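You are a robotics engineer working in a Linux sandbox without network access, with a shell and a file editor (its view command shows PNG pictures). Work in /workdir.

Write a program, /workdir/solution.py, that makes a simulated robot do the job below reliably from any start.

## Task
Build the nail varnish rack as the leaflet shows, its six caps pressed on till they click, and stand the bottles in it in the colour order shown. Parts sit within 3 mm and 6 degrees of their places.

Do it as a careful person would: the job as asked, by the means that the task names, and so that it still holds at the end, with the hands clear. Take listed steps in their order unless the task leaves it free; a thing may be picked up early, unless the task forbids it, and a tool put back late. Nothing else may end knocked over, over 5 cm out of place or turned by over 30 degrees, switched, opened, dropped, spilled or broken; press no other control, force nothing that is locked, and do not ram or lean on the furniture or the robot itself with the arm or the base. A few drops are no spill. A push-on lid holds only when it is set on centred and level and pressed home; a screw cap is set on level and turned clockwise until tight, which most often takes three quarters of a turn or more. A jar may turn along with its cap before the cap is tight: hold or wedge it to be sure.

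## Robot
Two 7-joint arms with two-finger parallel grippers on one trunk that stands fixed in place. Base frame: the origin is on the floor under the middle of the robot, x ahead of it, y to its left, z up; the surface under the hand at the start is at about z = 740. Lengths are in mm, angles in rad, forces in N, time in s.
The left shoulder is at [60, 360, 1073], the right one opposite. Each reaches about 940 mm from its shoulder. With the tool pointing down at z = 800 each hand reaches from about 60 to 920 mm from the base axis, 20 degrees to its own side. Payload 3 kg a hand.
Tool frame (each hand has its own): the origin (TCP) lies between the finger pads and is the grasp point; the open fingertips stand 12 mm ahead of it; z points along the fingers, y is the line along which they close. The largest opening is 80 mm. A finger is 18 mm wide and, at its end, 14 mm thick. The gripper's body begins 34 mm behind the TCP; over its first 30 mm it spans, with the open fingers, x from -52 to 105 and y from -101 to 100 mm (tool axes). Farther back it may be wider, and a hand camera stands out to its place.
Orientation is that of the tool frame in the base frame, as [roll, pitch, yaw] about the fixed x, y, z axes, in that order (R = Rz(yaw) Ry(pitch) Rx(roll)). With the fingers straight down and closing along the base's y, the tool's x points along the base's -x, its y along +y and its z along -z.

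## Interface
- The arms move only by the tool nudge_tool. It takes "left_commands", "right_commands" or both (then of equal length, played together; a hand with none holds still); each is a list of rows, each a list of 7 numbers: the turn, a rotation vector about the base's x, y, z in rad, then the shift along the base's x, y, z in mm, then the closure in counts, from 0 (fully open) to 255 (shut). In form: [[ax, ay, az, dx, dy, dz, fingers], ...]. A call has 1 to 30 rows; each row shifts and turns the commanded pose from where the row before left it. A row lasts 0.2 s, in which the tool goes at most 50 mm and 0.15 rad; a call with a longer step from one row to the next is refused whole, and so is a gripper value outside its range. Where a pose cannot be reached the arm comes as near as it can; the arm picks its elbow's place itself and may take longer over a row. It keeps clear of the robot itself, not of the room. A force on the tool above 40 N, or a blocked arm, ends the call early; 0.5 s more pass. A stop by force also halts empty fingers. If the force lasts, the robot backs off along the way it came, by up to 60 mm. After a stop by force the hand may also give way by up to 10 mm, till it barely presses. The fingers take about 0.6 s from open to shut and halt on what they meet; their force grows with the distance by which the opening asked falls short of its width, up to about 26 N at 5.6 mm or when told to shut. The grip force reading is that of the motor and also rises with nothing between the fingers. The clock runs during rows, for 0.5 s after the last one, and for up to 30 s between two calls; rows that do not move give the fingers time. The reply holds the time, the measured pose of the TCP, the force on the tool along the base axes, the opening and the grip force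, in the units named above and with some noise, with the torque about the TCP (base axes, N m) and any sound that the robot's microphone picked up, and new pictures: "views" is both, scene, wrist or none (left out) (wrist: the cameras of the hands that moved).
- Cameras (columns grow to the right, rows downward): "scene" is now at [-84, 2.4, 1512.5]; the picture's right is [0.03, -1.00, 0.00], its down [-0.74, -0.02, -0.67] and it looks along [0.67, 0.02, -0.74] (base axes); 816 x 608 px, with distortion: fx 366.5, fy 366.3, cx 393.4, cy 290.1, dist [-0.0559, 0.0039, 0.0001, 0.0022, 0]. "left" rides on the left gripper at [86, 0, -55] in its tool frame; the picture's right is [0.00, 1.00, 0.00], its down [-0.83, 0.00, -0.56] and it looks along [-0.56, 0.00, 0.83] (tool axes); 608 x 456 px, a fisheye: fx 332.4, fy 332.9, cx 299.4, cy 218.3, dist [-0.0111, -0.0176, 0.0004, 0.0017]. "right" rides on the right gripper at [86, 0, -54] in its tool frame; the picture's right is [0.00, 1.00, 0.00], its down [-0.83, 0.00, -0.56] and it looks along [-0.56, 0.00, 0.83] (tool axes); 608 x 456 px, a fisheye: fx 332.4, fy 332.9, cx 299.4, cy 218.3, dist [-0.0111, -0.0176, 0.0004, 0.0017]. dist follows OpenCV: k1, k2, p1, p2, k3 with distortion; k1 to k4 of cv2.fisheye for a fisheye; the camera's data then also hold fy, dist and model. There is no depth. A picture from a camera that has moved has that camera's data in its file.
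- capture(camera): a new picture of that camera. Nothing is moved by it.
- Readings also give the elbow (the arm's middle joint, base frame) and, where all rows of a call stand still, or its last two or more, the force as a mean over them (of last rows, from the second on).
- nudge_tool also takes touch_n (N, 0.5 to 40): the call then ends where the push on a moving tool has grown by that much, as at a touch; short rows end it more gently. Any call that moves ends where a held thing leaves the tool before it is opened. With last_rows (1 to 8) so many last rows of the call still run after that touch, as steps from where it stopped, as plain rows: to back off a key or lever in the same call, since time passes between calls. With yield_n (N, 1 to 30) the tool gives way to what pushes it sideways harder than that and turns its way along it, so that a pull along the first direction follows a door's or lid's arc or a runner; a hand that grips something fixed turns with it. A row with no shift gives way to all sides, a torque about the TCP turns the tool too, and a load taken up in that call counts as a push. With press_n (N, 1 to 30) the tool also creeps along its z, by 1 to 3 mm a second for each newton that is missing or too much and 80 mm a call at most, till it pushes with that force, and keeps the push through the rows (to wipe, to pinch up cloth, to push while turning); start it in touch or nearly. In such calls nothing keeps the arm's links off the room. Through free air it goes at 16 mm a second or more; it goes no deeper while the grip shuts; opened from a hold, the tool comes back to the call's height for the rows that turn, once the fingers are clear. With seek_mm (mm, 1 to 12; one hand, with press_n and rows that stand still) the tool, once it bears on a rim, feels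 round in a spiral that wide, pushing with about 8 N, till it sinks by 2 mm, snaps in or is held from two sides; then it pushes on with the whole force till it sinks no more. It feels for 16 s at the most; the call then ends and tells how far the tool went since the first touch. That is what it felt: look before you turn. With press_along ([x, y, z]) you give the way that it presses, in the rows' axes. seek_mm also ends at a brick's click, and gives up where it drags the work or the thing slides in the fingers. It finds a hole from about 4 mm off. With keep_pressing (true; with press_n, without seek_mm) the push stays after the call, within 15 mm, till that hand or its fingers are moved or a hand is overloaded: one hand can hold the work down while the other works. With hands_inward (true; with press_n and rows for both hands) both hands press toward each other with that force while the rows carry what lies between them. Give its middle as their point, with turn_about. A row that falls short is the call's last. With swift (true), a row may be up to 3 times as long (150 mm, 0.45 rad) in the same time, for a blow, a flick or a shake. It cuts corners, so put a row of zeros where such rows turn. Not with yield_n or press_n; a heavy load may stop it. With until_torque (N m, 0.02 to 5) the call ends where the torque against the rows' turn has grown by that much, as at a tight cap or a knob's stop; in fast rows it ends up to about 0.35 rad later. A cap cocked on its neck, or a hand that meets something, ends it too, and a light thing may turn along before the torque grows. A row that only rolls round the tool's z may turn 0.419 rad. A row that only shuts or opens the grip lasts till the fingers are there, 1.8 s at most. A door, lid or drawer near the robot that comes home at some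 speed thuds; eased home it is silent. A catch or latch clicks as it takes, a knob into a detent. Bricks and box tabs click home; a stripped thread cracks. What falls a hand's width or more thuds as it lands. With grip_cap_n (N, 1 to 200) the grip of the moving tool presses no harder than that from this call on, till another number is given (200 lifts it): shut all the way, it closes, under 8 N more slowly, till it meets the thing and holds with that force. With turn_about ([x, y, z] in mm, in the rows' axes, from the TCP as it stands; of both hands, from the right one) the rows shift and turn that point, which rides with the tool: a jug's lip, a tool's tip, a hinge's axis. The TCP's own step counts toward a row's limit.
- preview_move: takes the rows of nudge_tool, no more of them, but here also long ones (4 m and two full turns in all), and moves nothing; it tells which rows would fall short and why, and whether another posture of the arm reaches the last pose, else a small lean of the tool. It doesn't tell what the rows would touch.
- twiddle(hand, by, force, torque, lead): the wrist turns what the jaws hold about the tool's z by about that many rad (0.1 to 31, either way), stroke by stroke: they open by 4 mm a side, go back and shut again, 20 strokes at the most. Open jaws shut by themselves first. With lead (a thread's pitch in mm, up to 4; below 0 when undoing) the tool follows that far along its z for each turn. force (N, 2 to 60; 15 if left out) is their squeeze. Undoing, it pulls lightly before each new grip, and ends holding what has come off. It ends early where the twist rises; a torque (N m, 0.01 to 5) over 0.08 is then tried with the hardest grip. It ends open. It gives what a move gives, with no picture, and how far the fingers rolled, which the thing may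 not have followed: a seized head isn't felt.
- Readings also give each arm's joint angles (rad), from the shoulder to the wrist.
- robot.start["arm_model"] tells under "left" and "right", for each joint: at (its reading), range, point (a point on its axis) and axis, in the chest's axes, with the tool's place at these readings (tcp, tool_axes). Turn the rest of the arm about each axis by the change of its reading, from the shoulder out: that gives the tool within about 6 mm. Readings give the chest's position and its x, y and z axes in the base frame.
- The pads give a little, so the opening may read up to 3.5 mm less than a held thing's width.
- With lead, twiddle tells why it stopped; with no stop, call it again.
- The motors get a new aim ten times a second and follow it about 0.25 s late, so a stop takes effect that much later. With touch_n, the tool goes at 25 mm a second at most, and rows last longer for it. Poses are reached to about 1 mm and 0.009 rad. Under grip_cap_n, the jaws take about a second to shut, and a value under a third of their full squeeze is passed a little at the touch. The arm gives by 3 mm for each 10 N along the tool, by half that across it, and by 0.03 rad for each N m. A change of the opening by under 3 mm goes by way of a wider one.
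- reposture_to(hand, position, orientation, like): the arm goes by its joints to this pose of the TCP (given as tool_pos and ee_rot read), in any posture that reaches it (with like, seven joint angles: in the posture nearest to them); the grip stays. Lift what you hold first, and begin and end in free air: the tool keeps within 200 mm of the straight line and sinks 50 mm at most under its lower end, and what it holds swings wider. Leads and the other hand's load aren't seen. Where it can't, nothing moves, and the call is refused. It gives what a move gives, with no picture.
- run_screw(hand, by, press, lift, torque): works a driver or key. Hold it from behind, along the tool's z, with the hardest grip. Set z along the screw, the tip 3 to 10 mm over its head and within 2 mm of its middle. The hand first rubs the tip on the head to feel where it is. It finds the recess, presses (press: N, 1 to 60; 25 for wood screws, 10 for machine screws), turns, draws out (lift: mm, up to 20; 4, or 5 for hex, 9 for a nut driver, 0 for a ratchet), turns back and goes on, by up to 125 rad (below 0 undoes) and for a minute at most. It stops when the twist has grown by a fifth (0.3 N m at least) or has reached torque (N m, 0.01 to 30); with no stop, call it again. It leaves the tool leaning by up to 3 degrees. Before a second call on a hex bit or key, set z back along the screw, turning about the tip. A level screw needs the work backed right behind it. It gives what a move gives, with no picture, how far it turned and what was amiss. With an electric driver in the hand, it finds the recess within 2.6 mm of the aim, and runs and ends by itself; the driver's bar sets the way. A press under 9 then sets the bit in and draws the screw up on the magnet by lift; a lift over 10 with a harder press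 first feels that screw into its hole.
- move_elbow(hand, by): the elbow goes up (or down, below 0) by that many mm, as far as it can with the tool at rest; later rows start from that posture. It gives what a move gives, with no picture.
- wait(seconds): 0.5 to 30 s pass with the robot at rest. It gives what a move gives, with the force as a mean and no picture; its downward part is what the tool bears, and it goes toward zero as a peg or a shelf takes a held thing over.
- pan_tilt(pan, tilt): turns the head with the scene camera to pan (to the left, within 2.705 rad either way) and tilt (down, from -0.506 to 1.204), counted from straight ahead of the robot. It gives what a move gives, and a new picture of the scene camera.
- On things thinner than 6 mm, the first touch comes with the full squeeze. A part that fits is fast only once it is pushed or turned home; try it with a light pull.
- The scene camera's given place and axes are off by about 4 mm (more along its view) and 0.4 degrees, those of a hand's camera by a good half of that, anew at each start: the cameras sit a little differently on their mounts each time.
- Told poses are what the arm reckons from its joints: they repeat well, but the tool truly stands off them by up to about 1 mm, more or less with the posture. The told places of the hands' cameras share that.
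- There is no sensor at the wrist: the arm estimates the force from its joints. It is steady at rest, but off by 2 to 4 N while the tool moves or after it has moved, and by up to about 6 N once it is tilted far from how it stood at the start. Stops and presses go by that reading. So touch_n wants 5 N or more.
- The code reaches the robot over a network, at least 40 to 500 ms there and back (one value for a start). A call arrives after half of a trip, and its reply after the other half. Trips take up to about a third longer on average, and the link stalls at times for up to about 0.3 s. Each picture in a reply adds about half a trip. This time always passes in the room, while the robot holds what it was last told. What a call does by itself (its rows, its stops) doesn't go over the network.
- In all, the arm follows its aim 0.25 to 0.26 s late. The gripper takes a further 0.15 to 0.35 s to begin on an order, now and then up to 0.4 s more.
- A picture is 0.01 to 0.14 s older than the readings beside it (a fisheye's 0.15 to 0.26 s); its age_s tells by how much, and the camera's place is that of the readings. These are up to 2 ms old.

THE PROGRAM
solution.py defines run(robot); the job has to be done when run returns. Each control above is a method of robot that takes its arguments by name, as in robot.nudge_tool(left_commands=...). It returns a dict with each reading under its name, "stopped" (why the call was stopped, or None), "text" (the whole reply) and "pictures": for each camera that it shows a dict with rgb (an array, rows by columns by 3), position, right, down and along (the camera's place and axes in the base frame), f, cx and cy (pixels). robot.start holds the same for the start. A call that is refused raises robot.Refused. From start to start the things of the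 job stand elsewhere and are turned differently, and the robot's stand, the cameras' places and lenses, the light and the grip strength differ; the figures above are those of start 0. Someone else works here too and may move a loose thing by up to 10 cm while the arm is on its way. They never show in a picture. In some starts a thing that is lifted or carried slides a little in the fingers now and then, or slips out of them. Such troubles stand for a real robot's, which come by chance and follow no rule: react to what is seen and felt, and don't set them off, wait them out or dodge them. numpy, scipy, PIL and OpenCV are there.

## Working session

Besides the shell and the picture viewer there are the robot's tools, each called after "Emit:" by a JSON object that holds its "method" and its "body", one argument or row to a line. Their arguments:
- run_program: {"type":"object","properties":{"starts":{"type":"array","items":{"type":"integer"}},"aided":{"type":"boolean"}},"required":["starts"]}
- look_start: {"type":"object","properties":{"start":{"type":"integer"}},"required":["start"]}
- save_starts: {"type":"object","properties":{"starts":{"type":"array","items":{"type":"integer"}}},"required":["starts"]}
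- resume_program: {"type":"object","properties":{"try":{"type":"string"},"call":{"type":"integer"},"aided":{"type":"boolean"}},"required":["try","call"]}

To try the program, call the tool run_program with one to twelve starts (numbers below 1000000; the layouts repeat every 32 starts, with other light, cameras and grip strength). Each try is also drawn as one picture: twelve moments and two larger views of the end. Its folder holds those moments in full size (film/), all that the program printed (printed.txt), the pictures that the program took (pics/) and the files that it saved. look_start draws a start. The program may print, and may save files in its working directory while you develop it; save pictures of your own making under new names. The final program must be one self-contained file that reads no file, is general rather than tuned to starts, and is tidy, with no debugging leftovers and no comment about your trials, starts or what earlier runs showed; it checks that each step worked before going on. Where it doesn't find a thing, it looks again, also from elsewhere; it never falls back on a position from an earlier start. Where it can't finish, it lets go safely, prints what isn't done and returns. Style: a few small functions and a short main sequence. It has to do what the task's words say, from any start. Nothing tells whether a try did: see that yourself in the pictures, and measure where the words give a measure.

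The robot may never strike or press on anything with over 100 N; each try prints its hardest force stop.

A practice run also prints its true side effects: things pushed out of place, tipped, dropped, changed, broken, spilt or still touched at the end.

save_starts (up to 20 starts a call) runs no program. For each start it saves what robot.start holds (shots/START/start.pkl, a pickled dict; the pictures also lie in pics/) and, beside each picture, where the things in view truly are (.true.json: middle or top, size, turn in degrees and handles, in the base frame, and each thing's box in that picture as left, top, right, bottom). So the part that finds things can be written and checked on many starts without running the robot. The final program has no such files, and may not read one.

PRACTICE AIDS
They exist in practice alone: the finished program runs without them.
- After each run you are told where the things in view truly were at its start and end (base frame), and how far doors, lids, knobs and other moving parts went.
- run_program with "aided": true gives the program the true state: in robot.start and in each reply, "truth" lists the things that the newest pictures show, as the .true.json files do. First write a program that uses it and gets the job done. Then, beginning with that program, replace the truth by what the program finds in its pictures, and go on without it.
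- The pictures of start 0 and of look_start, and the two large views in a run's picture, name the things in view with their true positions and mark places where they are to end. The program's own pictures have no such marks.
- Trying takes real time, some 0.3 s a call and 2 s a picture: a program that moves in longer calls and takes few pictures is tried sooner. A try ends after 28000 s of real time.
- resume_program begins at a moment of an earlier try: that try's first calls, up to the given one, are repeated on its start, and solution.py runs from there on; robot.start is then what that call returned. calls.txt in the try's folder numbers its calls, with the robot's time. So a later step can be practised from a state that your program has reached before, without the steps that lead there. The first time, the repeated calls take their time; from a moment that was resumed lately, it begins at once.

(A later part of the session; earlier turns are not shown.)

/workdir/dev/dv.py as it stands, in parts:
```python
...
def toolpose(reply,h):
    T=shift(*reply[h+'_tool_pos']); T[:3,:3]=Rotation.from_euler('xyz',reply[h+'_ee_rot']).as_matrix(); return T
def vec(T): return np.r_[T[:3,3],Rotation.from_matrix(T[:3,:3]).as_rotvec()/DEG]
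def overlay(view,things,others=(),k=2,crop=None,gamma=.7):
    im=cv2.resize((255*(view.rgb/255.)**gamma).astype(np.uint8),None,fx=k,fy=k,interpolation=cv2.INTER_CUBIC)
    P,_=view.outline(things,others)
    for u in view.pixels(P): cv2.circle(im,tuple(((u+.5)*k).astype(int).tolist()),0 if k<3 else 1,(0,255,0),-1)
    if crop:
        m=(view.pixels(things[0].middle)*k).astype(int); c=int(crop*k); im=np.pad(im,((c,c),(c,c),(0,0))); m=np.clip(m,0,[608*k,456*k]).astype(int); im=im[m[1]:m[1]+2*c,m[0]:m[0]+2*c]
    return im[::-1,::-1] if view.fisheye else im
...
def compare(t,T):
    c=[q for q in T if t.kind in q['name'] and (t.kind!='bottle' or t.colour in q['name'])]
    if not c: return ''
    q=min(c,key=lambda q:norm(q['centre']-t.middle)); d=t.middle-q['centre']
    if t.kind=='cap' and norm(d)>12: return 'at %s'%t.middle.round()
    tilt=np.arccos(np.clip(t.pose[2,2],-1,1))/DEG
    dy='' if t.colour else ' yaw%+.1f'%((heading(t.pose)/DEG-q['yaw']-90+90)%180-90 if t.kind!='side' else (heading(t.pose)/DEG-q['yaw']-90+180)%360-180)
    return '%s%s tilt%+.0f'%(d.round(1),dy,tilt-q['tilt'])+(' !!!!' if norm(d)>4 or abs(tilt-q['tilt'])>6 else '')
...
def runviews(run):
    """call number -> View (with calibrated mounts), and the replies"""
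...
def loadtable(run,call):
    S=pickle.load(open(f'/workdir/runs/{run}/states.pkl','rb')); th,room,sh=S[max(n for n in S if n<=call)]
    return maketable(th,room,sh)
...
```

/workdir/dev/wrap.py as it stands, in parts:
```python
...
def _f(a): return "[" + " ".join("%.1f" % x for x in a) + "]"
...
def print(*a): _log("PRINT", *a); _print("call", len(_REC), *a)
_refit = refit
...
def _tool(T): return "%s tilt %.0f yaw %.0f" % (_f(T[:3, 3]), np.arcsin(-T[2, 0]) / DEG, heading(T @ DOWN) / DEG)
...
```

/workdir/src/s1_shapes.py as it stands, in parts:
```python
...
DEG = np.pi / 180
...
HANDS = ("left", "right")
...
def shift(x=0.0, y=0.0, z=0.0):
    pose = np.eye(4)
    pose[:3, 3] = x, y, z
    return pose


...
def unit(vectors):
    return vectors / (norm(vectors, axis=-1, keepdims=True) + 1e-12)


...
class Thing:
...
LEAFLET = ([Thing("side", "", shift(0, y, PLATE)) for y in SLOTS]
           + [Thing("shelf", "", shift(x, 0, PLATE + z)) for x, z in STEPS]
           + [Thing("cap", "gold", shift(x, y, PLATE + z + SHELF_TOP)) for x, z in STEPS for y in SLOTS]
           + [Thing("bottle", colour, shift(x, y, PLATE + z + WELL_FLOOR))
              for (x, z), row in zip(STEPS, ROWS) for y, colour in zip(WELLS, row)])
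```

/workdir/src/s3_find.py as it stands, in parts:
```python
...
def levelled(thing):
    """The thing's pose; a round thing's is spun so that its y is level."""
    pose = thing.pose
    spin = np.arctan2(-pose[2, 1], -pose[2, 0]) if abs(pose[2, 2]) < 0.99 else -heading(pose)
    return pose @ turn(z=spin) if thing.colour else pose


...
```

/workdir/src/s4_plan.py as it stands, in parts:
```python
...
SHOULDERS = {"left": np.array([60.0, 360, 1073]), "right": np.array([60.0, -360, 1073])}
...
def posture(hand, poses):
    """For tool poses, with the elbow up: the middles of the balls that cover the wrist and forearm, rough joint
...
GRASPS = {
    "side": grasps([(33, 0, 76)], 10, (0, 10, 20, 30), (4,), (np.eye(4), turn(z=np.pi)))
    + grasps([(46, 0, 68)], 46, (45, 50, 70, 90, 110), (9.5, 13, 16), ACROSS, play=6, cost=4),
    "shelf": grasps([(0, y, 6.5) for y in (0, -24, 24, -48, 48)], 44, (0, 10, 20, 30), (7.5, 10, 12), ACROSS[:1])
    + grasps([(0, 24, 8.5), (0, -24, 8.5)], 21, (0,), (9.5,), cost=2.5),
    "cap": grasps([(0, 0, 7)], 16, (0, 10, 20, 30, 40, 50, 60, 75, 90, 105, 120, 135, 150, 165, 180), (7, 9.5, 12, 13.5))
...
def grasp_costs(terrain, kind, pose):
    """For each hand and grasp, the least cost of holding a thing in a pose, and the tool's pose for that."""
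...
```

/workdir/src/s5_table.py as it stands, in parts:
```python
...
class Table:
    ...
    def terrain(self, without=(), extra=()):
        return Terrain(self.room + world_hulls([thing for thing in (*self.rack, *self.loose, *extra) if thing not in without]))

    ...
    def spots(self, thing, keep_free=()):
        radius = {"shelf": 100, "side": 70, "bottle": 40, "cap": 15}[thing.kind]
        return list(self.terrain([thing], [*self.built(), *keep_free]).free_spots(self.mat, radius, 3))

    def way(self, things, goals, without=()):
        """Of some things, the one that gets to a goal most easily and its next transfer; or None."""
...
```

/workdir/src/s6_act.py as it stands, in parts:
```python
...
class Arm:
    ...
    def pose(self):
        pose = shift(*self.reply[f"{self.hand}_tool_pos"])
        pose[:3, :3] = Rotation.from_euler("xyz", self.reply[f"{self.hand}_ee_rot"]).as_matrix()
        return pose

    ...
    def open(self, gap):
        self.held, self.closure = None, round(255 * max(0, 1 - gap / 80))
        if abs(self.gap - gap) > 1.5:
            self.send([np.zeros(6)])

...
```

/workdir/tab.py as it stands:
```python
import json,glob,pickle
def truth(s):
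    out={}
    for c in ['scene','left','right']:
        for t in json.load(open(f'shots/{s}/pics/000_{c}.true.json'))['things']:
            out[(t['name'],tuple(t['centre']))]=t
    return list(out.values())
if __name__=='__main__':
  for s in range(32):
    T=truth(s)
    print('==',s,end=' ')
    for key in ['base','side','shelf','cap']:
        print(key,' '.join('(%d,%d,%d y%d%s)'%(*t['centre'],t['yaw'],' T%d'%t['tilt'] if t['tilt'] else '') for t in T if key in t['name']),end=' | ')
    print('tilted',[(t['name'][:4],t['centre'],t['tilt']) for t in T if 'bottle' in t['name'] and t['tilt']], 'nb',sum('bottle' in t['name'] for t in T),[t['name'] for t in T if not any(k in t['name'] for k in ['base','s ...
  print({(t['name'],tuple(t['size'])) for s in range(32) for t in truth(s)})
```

```bash
cd /workdir && grep -E "transfer orange" runs/014_start125/log.txt | cut -c1-200; cat > dev/calls.py <<'E'
# calls.py RUN a b: poses, joints and model joints
exec(open('dev/dv.py').read())
start,rec=pickle.load(open(f'runs/{sys.argv[1]}/rec.pkl','rb'))
for n in range(int(sys.argv[2]),int(sys.argv[3])+1):
    name,k,r=rec[n-1]
    if name=='capture': print(n,'capture'); continue
    h=k.get('hand') or ('left' if 'left_commands' in k else 'right'); T=toolpose(r,h)
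    _,j,s=posture(h,T[None]); j[:,::2]*=-np.sign(SHOULDERS[h][1])
    print(n,name[:5],h[0],_tool(T),'gap %.1f'%r[h+'_finger_gap'],'F',_f(r[h+'_contact_force']),*((np.array(r[h+'_joint angles']),j[0],s) if len(sys.argv)>4 else ()),'STOP' if r['stopped'] else '')
E
python3 dev/calls.py 014_start125 536 546 j
```

```text
536 repos l [587.5 252.4 943.1] tilt -0 yaw -10 gap 30.2 F [2.1 -0.6 0.3] [ 0.21  0.15 -0.01  2.24  0.01  0.76  0.03] [ 0.2   0.15 -0.    2.24  0.    0.76  0.03] [0.] 
537 repos l [483.4 306.5 1011.1] tilt -0 yaw -5 gap 30.2 F [1.1 1.0 0.2] [ 0.12 -0.28  0.01  2.55  0.01  0.88  0.04] [ 0.12 -0.29  0.    2.55  0.    0.88  0.04] [0.] 
538 repos l [379.3 360.2 1080.1] tilt 0 yaw -0 gap 30.2 F [1.6 0.5 1.1] [ 0.   -0.75  0.    2.72 -0.    1.17 -0.  ] [ 0.   -0.75  0.    2.72 -0.    1.17 -0.  ] [0.41] 
539 repos r [517.8 -263.1 1020.3] tilt 5 yaw 0 gap 30.2 F [-2.3 -1.2 0.2] [ 0.2  -0.22  0.02  2.48 -0.02  0.79  0.23] [ 0.22 -0.22 -0.    2.48 -0.02  0.79  0.22] [0.] 
540 repos r [639.8 -177.7 967.2] tilt 10 yaw -0 gap 30.2 F [0.0 -0.9 -0.6] [ 0.32  0.23 -0.01  2.1  -0.09  0.64  0.38] [ 0.32  0.23  0.    2.11 -0.07  0.64  0.35] [0.] 
541 repos r [762.5 -92.6 914.0] tilt 15 yaw 0 gap 30.2 F [-0.5 -0.5 -0.1] [ 0.39  0.68 -0.02  1.55 -0.14  0.67  0.47] [ 0.38  0.68  0.    1.55 -0.12  0.67  0.43] [0.01] 
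542 nudge r [857.1 -25.1 872.0] tilt 19 yaw 0 gap 30.2 F [0.1 -0.2 0.1] [ 0.43  1.34 -0.03  0.5  -0.12  1.    0.48] [ 0.43  1.32  0.    0.53 -0.14  0.98  0.44] [inf] 
543 nudge r [857.5 -25.2 869.8] tilt 19 yaw 0 gap 30.2 F [-0.6 0.4 0.8] [ 0.43  1.35 -0.03  0.5  -0.12  1.    0.48] [ 0.43  1.36  0.    0.47 -0.14  1.01  0.43] [inf] 
544 nudge r [857.3 -25.3 868.4] tilt 19 yaw 0 gap 30.2 F [-1.1 0.5 0.5] [ 0.43  1.35 -0.03  0.5  -0.12  0.99  0.48] [ 0.43  1.35  0.    0.5  -0.14  0.99  0.44] [inf] 
545 nudge r [857.3 -25.2 868.4] tilt 19 yaw 0 gap 42.2 F [-1.2 0.7 0.4] [ 0.43  1.35 -0.03  0.5  -0.12  0.99  0.48] [ 0.43  1.35  0.    0.49 -0.14  0.99  0.43] [inf] 
546 nudge r [857.8 -25.3 928.3] tilt 19 yaw 0 gap 42.2 F [-1.3 0.5 -1.3] [ 0.46  1.26 -0.13  0.52 -0.02  1.06  0.45] [ 0.43  1.24  0.    0.55 -0.14  1.05  0.43] [inf] 
```

```bash
cd /workdir && cat > /tmp/t1.py <<'E'
exec(open('dev/dv.py').read())
for call in (511,576,611,653):
    t=loadtable('014_start125',call)
    b=[x for x in t.loose if x.colour=='orange'][0]
    print(call,b.middle,b.pose[:3,2],vec(t.mat.pose))
    for name,ter in (('all',t.terrain([b])),('bare',t.terrain(t.loose))):
        c,tools=grasp_costs(ter,'bottle',levelled(b))
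        print(' ',name,[(HANDS[h],i,GRASPS['bottle'][i][1],round(c[h,i],1),_tool(tools[h,i])) for h,i in zip(*np.where(np.isfinite(c)))])
    print(' ',[s[:3,3] for s in t.spots(b)], t.way([b],[t.base.pose@LEAFLET[12].pose]))
for L in range(32):
    for q in truth(L):
        if 'bottle' in q['name'] and q['tilt']>45:
            d=min(norm((np.array(q['centre'])-s)[:2]) for s in SHOULDERS.values())
            if d>790: print(L,q['name'],q['centre'],q['yaw'],round(d))
E
python3 /tmp/t1.py
```

```text
511 [885.13  -7.04 755.18] [ 1.    0.09 -0.  ] [666.19  63.8  740.     0.     0.     1.57]
  all []
  bare [('right', np.int64(38), 30, np.float64(3.1), '[863.1 -9.0 756.7] tilt -40 yaw -175'), ('right', np.int64(52), 30, np.float64(3.4), '[859.9 -9.3 760.5] tilt -40 yaw -175')]
  [array([576., 180., 746.]), array([416., 210., 740.]), array([706., 190., 746.])] None
576 [885.13  -7.04 755.18] [ 1.    0.09 -0.  ] [666.19  63.8  740.     0.     0.     1.57]
  all [('right', np.int64(52), 30, np.float64(3.4), '[859.9 -9.3 760.5] tilt -40 yaw -175')]
  bare [('right', np.int64(38), 30, np.float64(3.1), '[863.1 -9.0 756.7] tilt -40 yaw -175'), ('right', np.int64(52), 30, np.float64(3.4), '[859.9 -9.3 760.5] tilt -40 yaw -175')]
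  [array([416., 210., 740.]), array([566., 250., 746.]), array([446., 340., 740.])] None
611 [885.13  -7.25 754.96] [ 1.    0.09 -0.  ] [666.19  63.8  740.     0.     0.     1.57]
  all [('right', np.int64(52), 30, np.float64(3.4), '[859.9 -9.5 760.3] tilt -40 yaw -175')]
  bare [('right', np.int64(38), 30, np.float64(3.1), '[863.1 -9.2 756.5] tilt -40 yaw -175'), ('right', np.int64(52), 30, np.float64(3.4), '[859.9 -9.5 760.3] tilt -40 yaw -175')]
  [array([416., 210., 740.]), array([566., 250., 746.]), array([446., 340., 740.])] None
653 [884.96  -6.96 755.1 ] [ 1.    0.09 -0.  ] [666.19  63.8  740.     0.     0.     1.57]
  all [('right', np.int64(52), 30, np.float64(3.4), '[859.8 -9.2 760.5] tilt -40 yaw -175')]
  bare [('right', np.int64(38), 30, np.float64(3.1), '[863.0 -8.9 756.6] tilt -40 yaw -175'), ('right', np.int64(52), 30, np.float64(3.4), '[859.8 -9.2 760.5] tilt -40 yaw -175')]
  [array([416., 210., 740.]), array([566., 250., 746.]), array([446., 340., 740.])] None
8 purple varnish bottle [888.0, -315.0, 755.0] 81.0 829
13 green varnish bottle [879.0, -77.0, 755.0] 94.0 867
14 yellow varnish bottle [886.0, -187.0, 755.0] -92.0 844
14 blue varnish bottle [889.0, -136.0, 755.0] -93.0 859
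15 teal varnish bottle [884.0, -228.0, 755.0] 96.0 835
20 green varnish bottle [872.0, -375.0, 755.0] -88.0 812
21 white varnish bottle [938.0, -166.0, 755.0] 92.0 899
23 red varnish bottle [888.0, -177.0, 755.0] -88.0 848
23 pink varnish bottle [893.0, -241.0, 755.0] -91.0 841
25 yellow varnish bottle [880.0, -306.0, 755.0] -88.0 822
26 pink varnish bottle [874.0, -392.0, 755.0] 92.0 815
27 green varnish bottle [879.0, 46.0, 755.0] 90.0 877
27 white varnish bottle [881.0, -169.0, 755.0] -91.0 843
29 orange varnish bottle [885.0, -8.0, 755.0] -85.0 897
```

```bash
cd /workdir && s(){ echo "== $1"; awk -v a=$2 -v b=$3 '$1>=a && $1<=b' runs/014_start$1/log.txt | grep -v "update rack" | sed -E 's/ +/ /g; s/gold //; s/share //' | cut -c1-170; }; s 125 190 199; python3 dev/calls.py 014_start125 196 199; s 125 254 279; python3 dev/calls.py 014_start125 272 279; s 102 335 386 | head -44
```

```text
== 125
190 fit check_seat shelf 6 0.70 [0.4 -0.2 0.5] [-0.0 0.0 0.2] at [398.5 -69.9 830.6] T0 ERR [0.5 0.1 -0.9] T0 yaw +0.5
190 fit check_seat shelf 1 0.82 [-0.2 -0.0 0.8] [-0.2 0.4 -0.1] at [398.3 -70.0 831.4] T0 ERR [0.3 0.0 -0.1] T0 yaw +0.4
190 transfer cap left SEAT cost 3.0 w16 [789.5 168.1 759.7] tilt 0 yaw -15 -> [470.3 35.4 802.2] tilt -0 yaw -81
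196 fit examine cap 1 0.70 [-0.4 -0.6 0.9] [0.0 0.0 0.0] at [789.1 167.6 746.6] T0 ERR [-0.9 0.6 0.6] T0
196 fit examine cap 1 0.70 [0.1 -0.1 -0.1] [0.2 0.3 -0.0] at [789.2 167.5 746.5] T0 ERR [-0.7 0.5 0.5] T0
196 fit examine cap 1 0.70 [0.0 -0.0 -0.0] [0.0 -0.0 -0.0] at [789.2 167.5 746.5] T0 ERR [-0.7 0.5 0.5] T0
199 PRINT Trouble: the fingers met something on the way to the cap.
199 build 
196 capture
197 nudge l [789.6 168.1 815.1] tilt 0 yaw -15 gap 28.1 F [0.9 1.5 0.8] 
198 nudge l [789.5 168.2 814.9] tilt -1 yaw -15 gap 28.1 F [1.3 1.4 0.0] 
199 nudge l [789.8 165.0 762.2] tilt -0 yaw -15 gap 28.1 F [0.5 -0.2 1.3] 
== 125
254 fit check_seat cap 7 0.59 [0.2 -0.2 -0.4] [0.0 -0.0 -0.1] at [469.9 33.4 787.1] T0 
254 transfer cap left SEAT cost 3.0 w16 [573.0 300.5 759.6] tilt -0 yaw -0 -> [296.2 5.0 801.1] tilt 0 yaw -81
259 fit examine cap 1 0.54 [0.4 -0.6 -0.2] [0.0 0.0 0.0] at [573.4 299.9 745.4] T0 
259 fit examine cap 1 0.54 [0.3 -0.0 -0.2] [0.6 1.5 -0.0] at [573.5 299.9 745.2] T2 
259 fit examine cap 1 0.55 [0.0 0.0 -0.0] [0.0 0.0 -0.0] at [573.5 299.9 745.1] T2 
271 fit check_hold cap 1 0.65 [-0.4 -0.1 -1.5] [-0.1 0.6 -0.0] at [296.6 4.3 812.4] T0 
271 fit aim base 7 0.47 [1.1 0.9 0.9] [0.0 -0.0 0.2] at [391.6 -25.8 739.4] T0 ERR [1.6 -1.7 -0.6] T0 yaw +0.5
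274 > touch
274 lower short 2.1 off [-0.0 0.8] F [-1.1 0.5 0.6] gap 15.1
279 PRINT Trouble: the cap didn't click.
279 build 
272 nudge l [297.4 4.4 824.9] tilt 1 yaw -81 gap 15.1 F [0.8 1.3 0.4] 
273 nudge l [297.3 5.8 824.8] tilt 1 yaw -81 gap 15.1 F [0.7 0.7 0.0] 
274 nudge l [297.3 6.0 802.6] tilt 1 yaw -81 gap 15.1 F [-1.1 0.5 0.6] STOP
275 nudge l [297.3 5.8 802.2] tilt 1 yaw -81 gap 15.1 F [-1.4 1.7 4.9] 
276 nudge l [297.0 6.0 801.2] tilt 1 yaw -81 gap 15.1 F [-2.5 3.6 10.2] 
277 nudge l [297.0 5.9 801.1] tilt 1 yaw -81 gap 15.1 F [-2.9 4.6 13.8] 
278 nudge l [297.0 5.8 801.1] tilt 1 yaw -81 gap 15.1 F [-3.6 6.5 19.4] 
279 nudge l [297.0 5.8 801.0] tilt 1 yaw -81 gap 15.1 F [-4.4 7.9 24.7] 
== 102
337 fit check_hold cap 1 0.75 [-0.1 -0.0 0.0] [-0.0 -0.0 0.0] at [751.8 -18.3 874.2] T0 ERR [-1.2 0.7 -0.8] T1
337 fit aim base 11 0.49 [0.3 -0.9 -0.2] [-0.0 -0.0 -0.2] at [664.1 27.1 745.1] T0 ERR [2.2 -0.9 -0.9] T0 yaw -0.2
339 > touch
339 lower short 9.6 off [-0.4 0.1] F [-1.2 -2.2 0.9] gap 14.8
344 fit check_hold cap 1 0.76 [0.0 0.0 -0.0] [-0.0 0.0 0.0] at [752.1 -19.3 874.4] T0 ERR [-2.0 0.6 -0.6] T1
344 fit aim base 11 0.50 [-0.5 -0.6 0.1] [-0.0 0.0 0.1] at [663.7 26.5 745.1] T0 ERR [1.7 -1.5 -0.9] T0 yaw -0.2
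346 > touch
346 lower short 9.5 off [0.4 -0.1] F [-1.5 -2.9 0.7] gap 14.8
351 fit check_hold cap 1 0.75 [-0.0 -0.0 0.0] [-0.0 -0.0 0.0] at [751.7 -19.5 874.3] T0 ERR [-1.3 0.5 0.3] T1
351 fit aim base 11 0.49 [0.0 0.0 0.2] [0.0 -0.0 0.0] at [663.7 26.6 745.3] T0 ERR [1.7 -1.4 -0.7] T0 yaw -0.1
353 > touch
353 lower short 9.3 off [0.3 -0.9] F [-1.6 -0.6 0.2] gap 14.8
358 fit check_hold cap 1 0.75 [-0.0 -0.0 0.0] [0.0 -0.0 -0.0] at [751.3 -20.3 874.3] T0 ERR [-1.7 -0.3 -0.7] T2
358 fit aim base 11 0.47 [0.1 -0.8 0.7] [-0.0 -0.0 0.0] at [663.8 25.8 746.0] T0 ERR [1.8 -2.2 0.0] T0 yaw -0.1
361 > touch
361 lower short 8.4 off [0.5 0.2] F [-0.8 -2.1 1.6] gap 14.8
366 fit check_hold cap 1 0.76 [0.0 -0.0 -0.0] [0.0 0.0 -0.0] at [751.7 -20.5 875.5] T0 ERR [-1.3 0.6 0.5] T1
366 fit aim base 11 0.49 [-0.8 -0.1 -0.5] [-0.0 -0.0 0.1] at [663.0 25.7 745.5] T0 ERR [1.0 -2.3 -0.5] T0 yaw +0.0
369 > touch
369 lower short 8.7 off [0.4 -0.8] F [-1.8 -2.5 3.1] gap 14.8
374 fit check_hold cap 1 0.76 [0.0 -0.0 -0.0] [0.0 -0.0 0.0] at [750.5 -20.3 875.4] T0 ERR [-1.5 -0.3 -0.6] T1
374 fit aim base 11 0.48 [0.9 1.0 0.3] [-0.0 -0.0 -0.1] at [663.9 26.7 745.8] T0 ERR [1.9 -1.3 -0.2] T0 yaw -0.1
377 > touch
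377 lower short 9.0 off [0.1 -1.0] F [-0.5 -2.1 1.8] gap 14.8
382 fit check_hold cap 1 0.76 [0.0 -0.0 -0.0] [-0.0 0.0 0.0] at [752.4 -19.1 875.2] T0 ERR [-1.6 0.8 -0.8] T1
382 fit aim base 11 0.49 [0.3 0.1 -0.2] [-0.0 -0.0 0.1] at [664.2 26.9 745.6] T0 ERR [2.2 -1.1 -0.4] T0 yaw -0.0
385 > touch
385 lower short 8.8 off [0.3 -0.5] F [-1.2 -2.8 2.9] gap 14.8
386 PRINT Trouble: the cap won't go in.
386 build 
```

```bash
cd /workdir && python3 dev/calls.py 014_start125 198 200 j; cat dev/stats.py; python3 dev/stats.py 014 | cut -c1-200 | tail -30; awk '$1>=300 && $1<=440' runs/014_start102/log.txt | grep -E "transfer|lower" | cut -c1-150 | awk 'NR<4 || NR>9'
```

```text
198 nudge l [789.5 168.2 814.9] tilt -1 yaw -15 gap 28.1 F [1.3 1.4 0.0] [ 0.26  0.98  0.    1.22 -0.    0.95 -0.01] [ 0.26  0.98 -0.    1.22  0.    0.95 -0.01] [0.] 
199 nudge l [789.8 165.0 762.2] tilt -0 yaw -15 gap 28.1 F [0.5 -0.2 1.3] [ 0.26  1.09  0.    1.17 -0.01  0.89  0.01] [ 0.26  1.09 -0.    1.17 -0.01  0.89  0.  ] [0.] 
200 nudge l [789.7 165.0 762.2] tilt -0 yaw -15 gap 40.1 F [0.7 -0.2 0.9] [ 0.26  1.09  0.    1.17 -0.01  0.89  0.01] [ 0.26  1.08 -0.    1.17 -0.01  0.89  0.  ] [0.] 
import re,sys,glob,collections,numpy as np
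S=collections.defaultdict(list); L=collections.defaultdict(list)
for f in [g for a in sys.argv[1:] for g in sorted(glob.glob(f'runs/{a}*/log.txt'))]:
    for l in open(f):
        m=re.match(r'\d+   fit (\w+) (?:\w+ )?([a-z]+) (\d+) share ([\d.]+)',l)
        if m: S[m[1],m[2],m[3]=='1'].append(float(m[4]))
        m=re.match(r'\d+ transfer (?:\w+ )?(\w+) (?:left|right) (\w+)',l)
        if m: k=m[1],m[2]
        m=re.match(r'\d+   lower short ([-\d.]+)',l)
        if m: L[k].append(float(m[1]))
for k,v in sorted(S.items()): print(k,len(v),np.sort(v)[:5],np.percentile(v,[25,50,90]).round(2))
for k,v in sorted(L.items()): print(k,len(v),dict(sorted(collections.Counter(int(round(x)) for x in v).items())))
('aim', 'base', False) 177 [0.43 0.43 0.45 0.46 0.46] [0.53 0.57 0.67]
('aim', 'base', True) 10 [0.62 0.65 0.65 0.66 0.67] [0.65 0.68 0.72]
('check_hold', 'bottle', True) 69 [0.48 0.49 0.51 0.52 0.54] [0.61 0.7  0.76]
('check_hold', 'cap', True) 84 [0.54 0.56 0.58 0.58 0.59] [0.65 0.68 0.75]
('check_hold', 'shelf', True) 38 [0.67 0.69 0.71 0.72 0.72] [0.74 0.79 0.84]
('check_hold', 'side', True) 20 [0.64 0.66 0.66 0.67 0.67] [0.68 0.7  0.73]
('check_seat', 'bottle', False) 55 [0.46 0.47 0.47 0.51 0.51] [0.54 0.57 0.63]
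('check_seat', 'bottle', True) 55 [0.61 0.61 0.61 0.61 0.62] [0.67 0.7  0.79]
('check_seat', 'cap', False) 46 [0.51 0.52 0.54 0.54 0.54] [0.57 0.59 0.64]
('check_seat', 'shelf', False) 24 [0.53 0.54 0.55 0.56 0.57] [0.59 0.65 0.71]
('check_seat', 'shelf', True) 24 [0.78 0.79 0.8  0.8  0.8 ] [0.81 0.84 0.86]
('check_seat', 'side', False) 16 [0.53 0.62 0.64 0.64 0.64] [0.64 0.66 0.71]
('check_seat', 'side', True) 16 [0.7  0.72 0.73 0.74 0.75] [0.75 0.75 0.78]
('examine', 'bottle', True) 162 [0.44 0.45 0.5  0.52 0.52] [0.61 0.68 0.79]
('examine', 'cap', True) 237 [0.42 0.43 0.45 0.45 0.47] [0.61 0.67 0.76]
('examine', 'shelf', True) 56 [0.14 0.57 0.61 0.61 0.63] [0.69 0.75 0.81]
('examine', 'side', True) 32 [0.57 0.59 0.62 0.62 0.63] [0.64 0.7  0.75]
('find_mat', 'mat', True) 16 [0.39 0.44 0.51 0.53 0.53] [0.53 0.62 0.71]
('find_rack', 'base', False) 20 [0.45 0.49 0.5  0.51 0.52] [0.52 0.53 0.56]
('find_rack', 'base', True) 14 [0.49 0.5  0.59 0.6  0.6 ] [0.6  0.64 0.68]
('bottle', 'SEAT') 55 {0: 49, 1: 6}
('bottle', 'aside') 3 {0: 3}
('bottle', 'relay') 10 {-1: 6, 0: 4}
('cap', 'SEAT') 70 {0: 3, 1: 16, 2: 24, 3: 4, 7: 1, 8: 5, 9: 12, 10: 5}
('cap', 'aside') 6 {-1: 1, 0: 5}
('cap', 'relay') 4 {0: 4}
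('shelf', 'SEAT') 33 {0: 16, 1: 8, 17: 2, 21: 2, 27: 2, 28: 1, 29: 2}
('shelf', 'aside') 1 {0: 1}
('side', 'SEAT') 20 {-1: 4, 0: 6, 1: 5, 2: 1, 10: 3, 11: 1}
302   lower short 1.1 off [0.3 -0.4] F [-1.0 -0.8 2.2] gap 14.7
308 transfer gold cap left relay cost 14.3 w16 [821.0 270.0 761.2] tilt 9 yaw 1 -> [482.2 175.8 758.4] tilt -30 yaw -45
313 transfer gold cap left SEAT cost 5.3 w16 [823.3 270.8 761.5] tilt 10 yaw -4 -> [747.7 -17.4 868.4] tilt 20 yaw -25
369   lower short 8.7 off [0.4 -0.8] F [-1.8 -2.5 3.1] gap 14.8
377   lower short 9.0 off [0.1 -1.0] F [-0.5 -2.1 1.8] gap 14.8
385   lower short 8.8 off [0.3 -0.5] F [-1.2 -2.8 2.9] gap 14.8
421 transfer gold cap left SEAT cost 3.6 w16 [412.3 69.1 755.3] tilt -10 yaw -30 -> [750.0 -18.8 866.9] tilt -10 yaw -145
440   lower short 0.4 off [-0.3 -0.2] F [0.1 -0.8 3.4] gap 14.8
```

```bash
cd /workdir && cat > /tmp/t1.py <<'E'
exec(open('dev/dv.py').read())
start,rec=pickle.load(open('runs/014_start125/rec.pkl','rb'))
for n in (197,198,199):
    k=rec[n-1][1]; print(np.sum(k['left_commands'],0),len(k['left_commands']))
print([l for l in rec[198][2]['text'].split('\n') if not l.startswith(('right','chest','head'))][:12])
V,R=runviews('014_start102'); t=loadtable('014_start102',337); v=V[337]
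tr={}
T=R[337]['truth']; T=T['things'] if isinstance(T,dict) else T
for x in t.rack: print(x,compare(x,T))
print([q for q in T if 'cap' in q['name']])
cap=Thing('cap','gold',shift(751.8,-18.3,874.2))
target=t.base.pose@LEAFLET[10].pose; print(target[:3,3])
_refit(t.rack,[v],t.known+[cap],(2,2,.3,.02,.02,1),shift(*target[:3,3])); target=t.base.pose@LEAFLET[10].pose; print(target[:3,3],v.eye)
im=overlay(v,t.rack+[cap],k=3); cv2.imwrite('pics/a.png',im[300:1100,400:1500,::-1])
E
python3 /tmp/t1.py
```

```text
[  0.   0.   0.   0.   0.   0. 166.] 1
[  0.     0.01  -0.     0.    -1.     0.   166.  ] 1
[   0.   -0.   -0.    0.   -1.  -54. 3320.] 20
['time: 378.2', 'left_tool_pos: [789.8, 165.0, 762.2]', 'left_ee_rot: [3.136, -0.004, 2.88]', 'left_contact_force: [0.5, -0.2, 1.3]', 'left_wrist_torque: [-0.03, 0.18, -0.08]', 'left_finger_gap: 28.1', 'left_grasp_force: 0.0', 'left_joint angles: [0.262, 1.086, 0.0, 1.168, -0.007, 0.894, 0.005]', 'left_elbow: [367.0, 278.0, 1147.9]', "left joints allow a turn about the tool's z of: [4.014, -2.269]"]
base [ 1.4 -0.8 -0.7] yaw-0.4 tilt+0
side [ 0.5 -1.4 -0.6] yaw-0.4 tilt+0
side [ 1.4 -1.3 -0.8] yaw-0.4 tilt+0
shelf [ 0.6 -0.9 -0.2] yaw-0.4 tilt+0
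shelf [ 0.5 -0.8 -0.2] yaw-0.4 tilt+0
shelf [ 1.4 -0.7 -0.3] yaw-0.4 tilt+0
gold cap at [576.  74. 801.]
gold cap at [676. -71. 801.]
gold cap at [614. 100. 829.]
gold cap at [713. -45. 829.]
gold cap at [651. 126. 857.]
[{'name': 'gold end cap', 'centre': [753.0, -19.0, 882.0], 'size': [16.0, 16.0, 14.0], 'yaw': 161.0, 'tilt': 1, 'foot_top_z': [875.0, 889.0]}]
[751.35 -19.16 850.13]
[752.23 -19.01 849.95] [646.59   0.42 873.38]
```

View /workdir/pics/a.png

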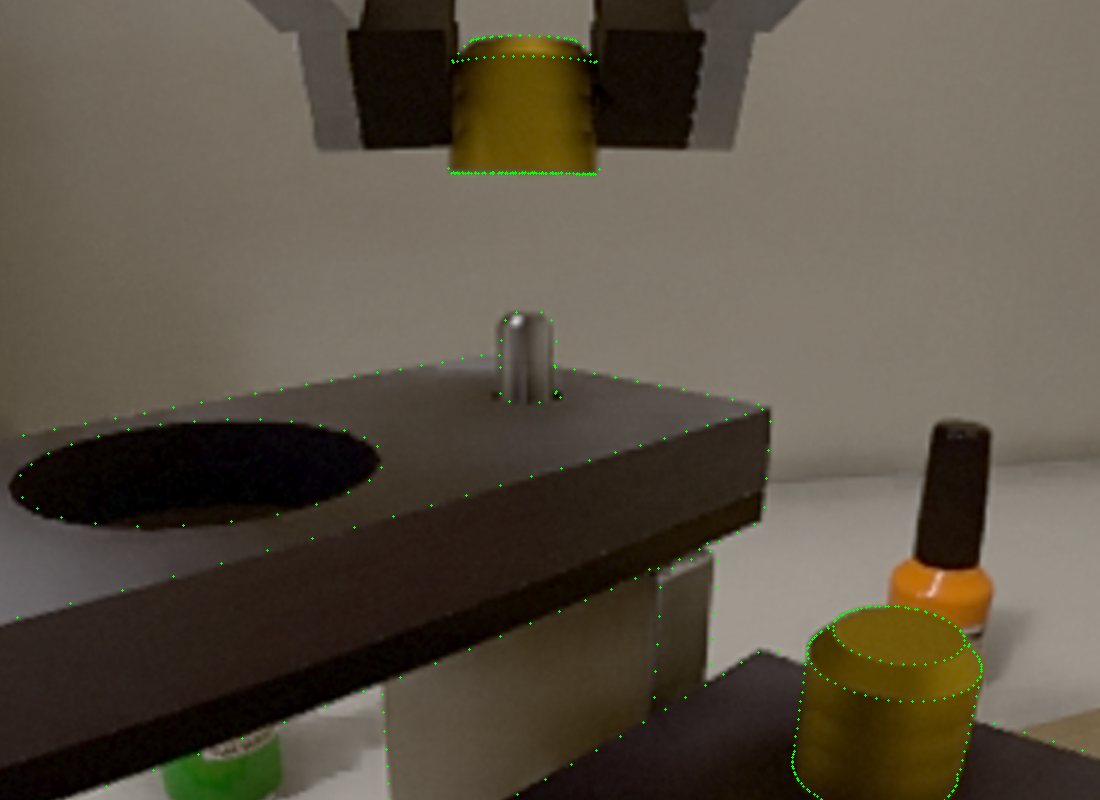

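```bash
cd /workdir && cat > dev/bias.py <<'E'
exec(open('dev/dv.py').read()); import re
A=collections.defaultdict(list)
for run in [g for a in sys.argv[1:] for g in sorted(glob.glob(f'runs/{a}*'))]:
    start,rec=pickle.load(open(run+'/rec.pkl','rb')); B=collections.defaultdict(list)
    for l in open(run+'/log.txt'):
        m=re.match(r'(\d+)   fit (aim|check_hold|examine) (?:\w+ )?([a-z]+) \d+ share.*ERR \[(.*?)\]',l)
        if not m: continue
        n=int(m[1]); h=rec[n-1][1]['camera']; T=toolpose(rec[n-2][2],h); e=np.array(m[4].split(),float)
        if norm(e)>8: continue
        d=unit(-T[:3,0]*(1,1,0)); v=[e@d,e@T[:3,1],e[2]]; tilt=np.arcsin(-T[2,0])/DEG
        A[m[2],m[3],'low' if tilt>5 else 'high' if tilt<-5 else '0'].append(v); B[h,m[2]].append(v)
    print(run[-7:],' '.join('%s %s %s'%(k[0][0],k[1][:3],_f(np.mean(v,0))) for k,v in sorted(B.items())))
for k,v in sorted(A.items()): print(k,len(v),_f(np.mean(v,0)),_f(np.std(v,0)))
E
python3 dev/bias.py 014
```

```text
tart102 l aim [1.2 -0.3 -0.4] l che [-0.9 0.1 -0.5] l exa [-0.2 0.3 -0.6] r aim [0.9 0.1 -0.4] r che [0.2 -0.0 -0.4] r exa [0.5 -0.0 -1.0]
tart114 l aim [-0.0 0.4 -1.1] l che [0.4 0.0 -0.8] l exa [0.2 -0.3 -1.6] r aim [0.2 0.1 -0.8] r che [0.2 0.1 -1.0] r exa [-0.0 -0.2 -1.1]
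tart117 l aim [0.8 0.6 -0.5] l che [-0.1 0.5 -0.6] l exa [0.4 0.4 -0.1] r aim [1.5 -0.0 -0.1] r che [0.6 -0.1 -0.2] r exa [0.9 -0.2 -0.6]
tart119 l aim [0.8 0.2 -0.6] l che [0.3 -0.2 -0.4] l exa [-0.4 0.1 -0.4] r aim [0.8 -0.5 -0.8] r che [0.2 0.1 -1.0] r exa [0.0 -0.0 -1.0]
tart120 l aim [-0.3 -0.7 -1.5] l che [-0.4 -0.4 -1.3] l exa [-0.6 -0.5 -1.1] r aim [0.5 -0.2 -0.5] r che [-0.0 -0.4 -0.8] r exa [0.8 0.0 -1.0]
tart125 l aim [1.2 -0.2 -1.0] l che [0.5 0.0 -0.7] l exa [-0.3 -0.3 0.0] r aim [-0.1 -0.5 -1.0] r che [0.4 -0.2 -0.8] r exa [0.1 -0.0 -0.6]
start96 l aim [0.6 -0.9 -1.0] l che [0.7 -0.8 -1.1] l exa [0.5 -0.9 -0.4] r aim [1.2 -0.6 -0.7] r che [0.1 0.2 -0.4] r exa [0.3 -0.1 -0.4]
start99 l aim [0.3 -0.3 -0.8] l che [0.4 -0.1 -0.8] l exa [0.2 -0.1 -0.4] r aim [-0.4 -0.0 -1.1] r che [0.1 0.2 -1.3] r exa [-0.4 -0.2 -0.9]
('aim', 'base', '0') 114 [0.4 -0.1 -0.9] [0.7 0.7 0.5]
('aim', 'base', 'high') 12 [-0.2 -0.7 -1.1] [0.7 0.8 0.5]
('aim', 'base', 'low') 61 [1.1 -0.2 -0.5] [0.8 0.7 0.5]
('check_hold', 'bottle', '0') 38 [-0.1 0.1 -0.9] [0.5 0.4 0.5]
('check_hold', 'bottle', 'high') 3 [0.2 0.2 -0.8] [0.1 0.4 0.1]
('check_hold', 'bottle', 'low') 28 [0.3 -0.1 -0.7] [0.5 0.4 0.5]
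('check_hold', 'cap', '0') 11 [-0.1 -0.3 -0.8] [0.6 0.7 0.4]
('check_hold', 'cap', 'high') 2 [0.3 -0.1 -0.1] [0.2 0.2 0.1]
('check_hold', 'cap', 'low') 9 [-1.6 0.1 -0.3] [0.2 0.4 0.5]
('check_hold', 'shelf', '0') 31 [0.2 0.1 -0.8] [0.6 0.4 0.5]
('check_hold', 'shelf', 'high') 2 [0.3 -0.2 -0.8] [0.5 0.5 0.1]
('check_hold', 'shelf', 'low') 5 [0.4 -0.2 -0.7] [0.3 0.3 0.1]
('check_hold', 'side', '0') 11 [0.3 0.0 -0.9] [0.3 0.3 0.5]
('check_hold', 'side', 'high') 3 [0.5 -0.4 -1.6] [0.3 0.4 0.4]
('check_hold', 'side', 'low') 6 [0.6 -0.2 -0.7] [0.5 0.5 0.3]
('examine', 'bottle', '0') 92 [0.0 -0.1 -0.8] [0.6 0.4 0.5]
('examine', 'bottle', 'high') 30 [-0.4 -0.2 -1.1] [0.4 0.5 0.3]
('examine', 'bottle', 'low') 40 [0.5 -0.1 -0.8] [0.8 0.5 0.9]
('examine', 'cap', '0') 21 [-0.1 -0.2 -0.2] [0.9 0.7 0.7]
('examine', 'cap', 'high') 6 [-0.5 -0.2 -0.4] [0.4 0.3 0.9]
('examine', 'cap', 'low') 9 [-0.4 0.7 -0.6] [0.8 0.0 0.8]
('examine', 'shelf', '0') 46 [0.1 -0.2 -0.6] [0.5 0.6 0.8]
('examine', 'shelf', 'high') 6 [-0.2 -0.3 -0.2] [0.1 0.2 0.3]
('examine', 'shelf', 'low') 2 [-0.1 -0.4 -0.2] [0.4 0.0 0.0]
('examine', 'side', '0') 18 [0.4 0.2 -1.2] [0.6 0.2 0.8]
('examine', 'side', 'high') 4 [-0.7 -0.7 -0.8] [0.5 0.5 0.9]
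('examine', 'side', 'low') 10 [0.9 0.0 -0.8] [0.7 0.4 0.9]
```

```bash
cd /workdir && cat > dev/s.sh <<'E'
# s.sh RUN a b
echo "== $1"; awk -v a=$2 -v b=$3 '$1>=a && $1<=b' runs/$1/log.txt | grep -v "update rack" | sed -E 's/ +/ /g; s/gold //; s/share //; s/-0\.0/0/g; s/ 0\.0/ 0/g' | cut -c1-${W:-170}
E
bash dev/s.sh 014_start99 30 302 | grep -E "transfer|push|PRINT|lower|find_rack|check_hold shelf|>" | grep -v "> touch"; python3 dev/calls.py 014_start99 77 81; python3 dev/calls.py 014_start99 116 119
```

```text
45 fit check_hold shelf 1 0.73 [-0.2 -0.1 0.5] [-0.1 -0.3 -0.1] at [387.8 400.3 759.8] T0 ERR [0.8 0.3 -0.7] T1 yaw -0.1
48 lower short 0.1 off [-0.3 0.8] F [-1.2 0 0] gap 43.5
51 transfer cap right aside cost 3.5 w16 [737.0 0.7 762.0] tilt -10 yaw 135 -> [348.4 -139.2 756.4] tilt -10 yaw 30
73 lower short -0.6 off [0.7 0.2] F [-1.7 -0.8 1.0] gap 14.8
76 push right [432.9 -76.7 754.2] tilt 0 yaw 29 -> [511.3 -32.5 760.2] tilt 0 yaw 29
80 PRINT Trouble: the base is stuck.
110 fit find_rack base 1 0.64 [54.6 29.4 -0.5] [0.2 -0.3 0] at [575.6 2.3 745.1] T0 ERR [0.6 -0.7 -0.9] T0 yaw +0.4
110 push left [477.9 -29.8 760.2] tilt 0 yaw 29 -> [504.0 -15.1 760.2] tilt 0 yaw 29
118 PRINT Trouble: the base is stuck.
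146 fit find_rack base 1 0.62 [6.3 2.7 -0.2] [-0.1 -0.1 0.2] at [582.0 5.1 744.9] T0 ERR [1.0 -0.9 -1.1] T0 yaw -0.4
188 fit find_rack base 1 0.60 [-0.7 -0.3 -0.1] [0.2 0.4 0] at [581.4 5.0 745.0] T0 ERR [0.4 -1.0 -1.0] T0 yaw -0.4
188 push left [483.7 -27.1 760.2] tilt 0 yaw 29 -> [509.8 -12.4 760.2] tilt 0 yaw 29
225 fit find_rack base 1 0.64 [-5.4 -3.1 -0.3] [0.1 0.1 -0.3] at [593.4 11.8 745.7] T0 ERR [-0.6 -0.2 -0.3] T0 yaw +0.1
225 transfer side right SEAT cost 4.5 w10 [720.5 -223.6 826.2] tilt 0 yaw -0 -> [579.9 105.0 835.5] tilt -0 yaw 29
242 lower short -0.7 off [0.3 0.2] F [1.9 2.6 2.0] gap 9.5
245 transfer side right SEAT cost 3.0 w10 [721.0 -177.9 825.2] tilt 0 yaw -0 -> [665.3 -49.1 834.8] tilt -0 yaw 29
261 lower short 0.3 off [0.2 -0.3] F [-1.7 -1.4 1.6] gap 9.7
264 transfer shelf left SEAT cost 3.0 w44 [543.7 259.0 759.7] tilt 0 yaw -72 -> [553.2 -10.6 794.3] tilt -0 yaw -61
280 fit check_hold shelf 1 0.80 [0.1 -0.1 -0.3] [0.0 0 0.1] at [553.1 -10.9 817.1] T0 ERR [0.1 -0.9 -0.4] T0 yaw +0.1
283 lower short 0.5 off [0.1 -0.5] F [-1.7 0.7 1.1] gap 43.5
286 transfer shelf left SEAT cost 3.1 w44 [720.3 234.7 759.6] tilt -0 yaw -90 -> [594.1 11.6 823.3] tilt 0 yaw -61
302 fit check_hold shelf 1 0.67 [-98.1 -1.0 -0.6] [0.1 -0.4 0.6] at [641.4 -73.3 846.5] T0 ERR [0.4 -0.3 -1.0] T0 yaw +0.2
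302 PRINT Trouble: the shelf can't be set down as it is held.
77 repos r [432.4 -77.1 793.8] tilt 0 yaw 29 gap 27.9 F [-0.6 0.3 0.7] 
78 nudge r [432.4 -77.1 793.8] tilt 0 yaw 29 gap 79.9 F [-1.0 -0.1 1.1] 
79 nudge r [433.8 -77.2 753.6] tilt 0 yaw 29 gap 79.9 F [-0.4 -0.4 1.3] 
80 nudge r [494.7 -41.6 760.9] tilt -1 yaw 29 gap 79.9 F [-0.7 -1.1 -0.2] STOP
81 nudge r [494.6 -41.6 760.9] tilt -0 yaw 29 gap 79.9 F [-0.6 -0.8 0.5] 
116 nudge l [477.2 -29.9 799.9] tilt 0 yaw 29 gap 79.7 F [0.6 0.4 2.9] 
117 nudge l [479.1 -29.5 758.9] tilt -0 yaw 29 gap 79.7 F [-0.7 1.6 3.5] 
118 nudge l [490.1 -22.7 760.7] tilt -0 yaw 30 gap 79.7 F [-1.5 0.0 1.4] STOP
119 nudge l [490.0 -22.3 760.7] tilt -0 yaw 30 gap 79.7 F [-2.5 -0.3 1.8] 
```

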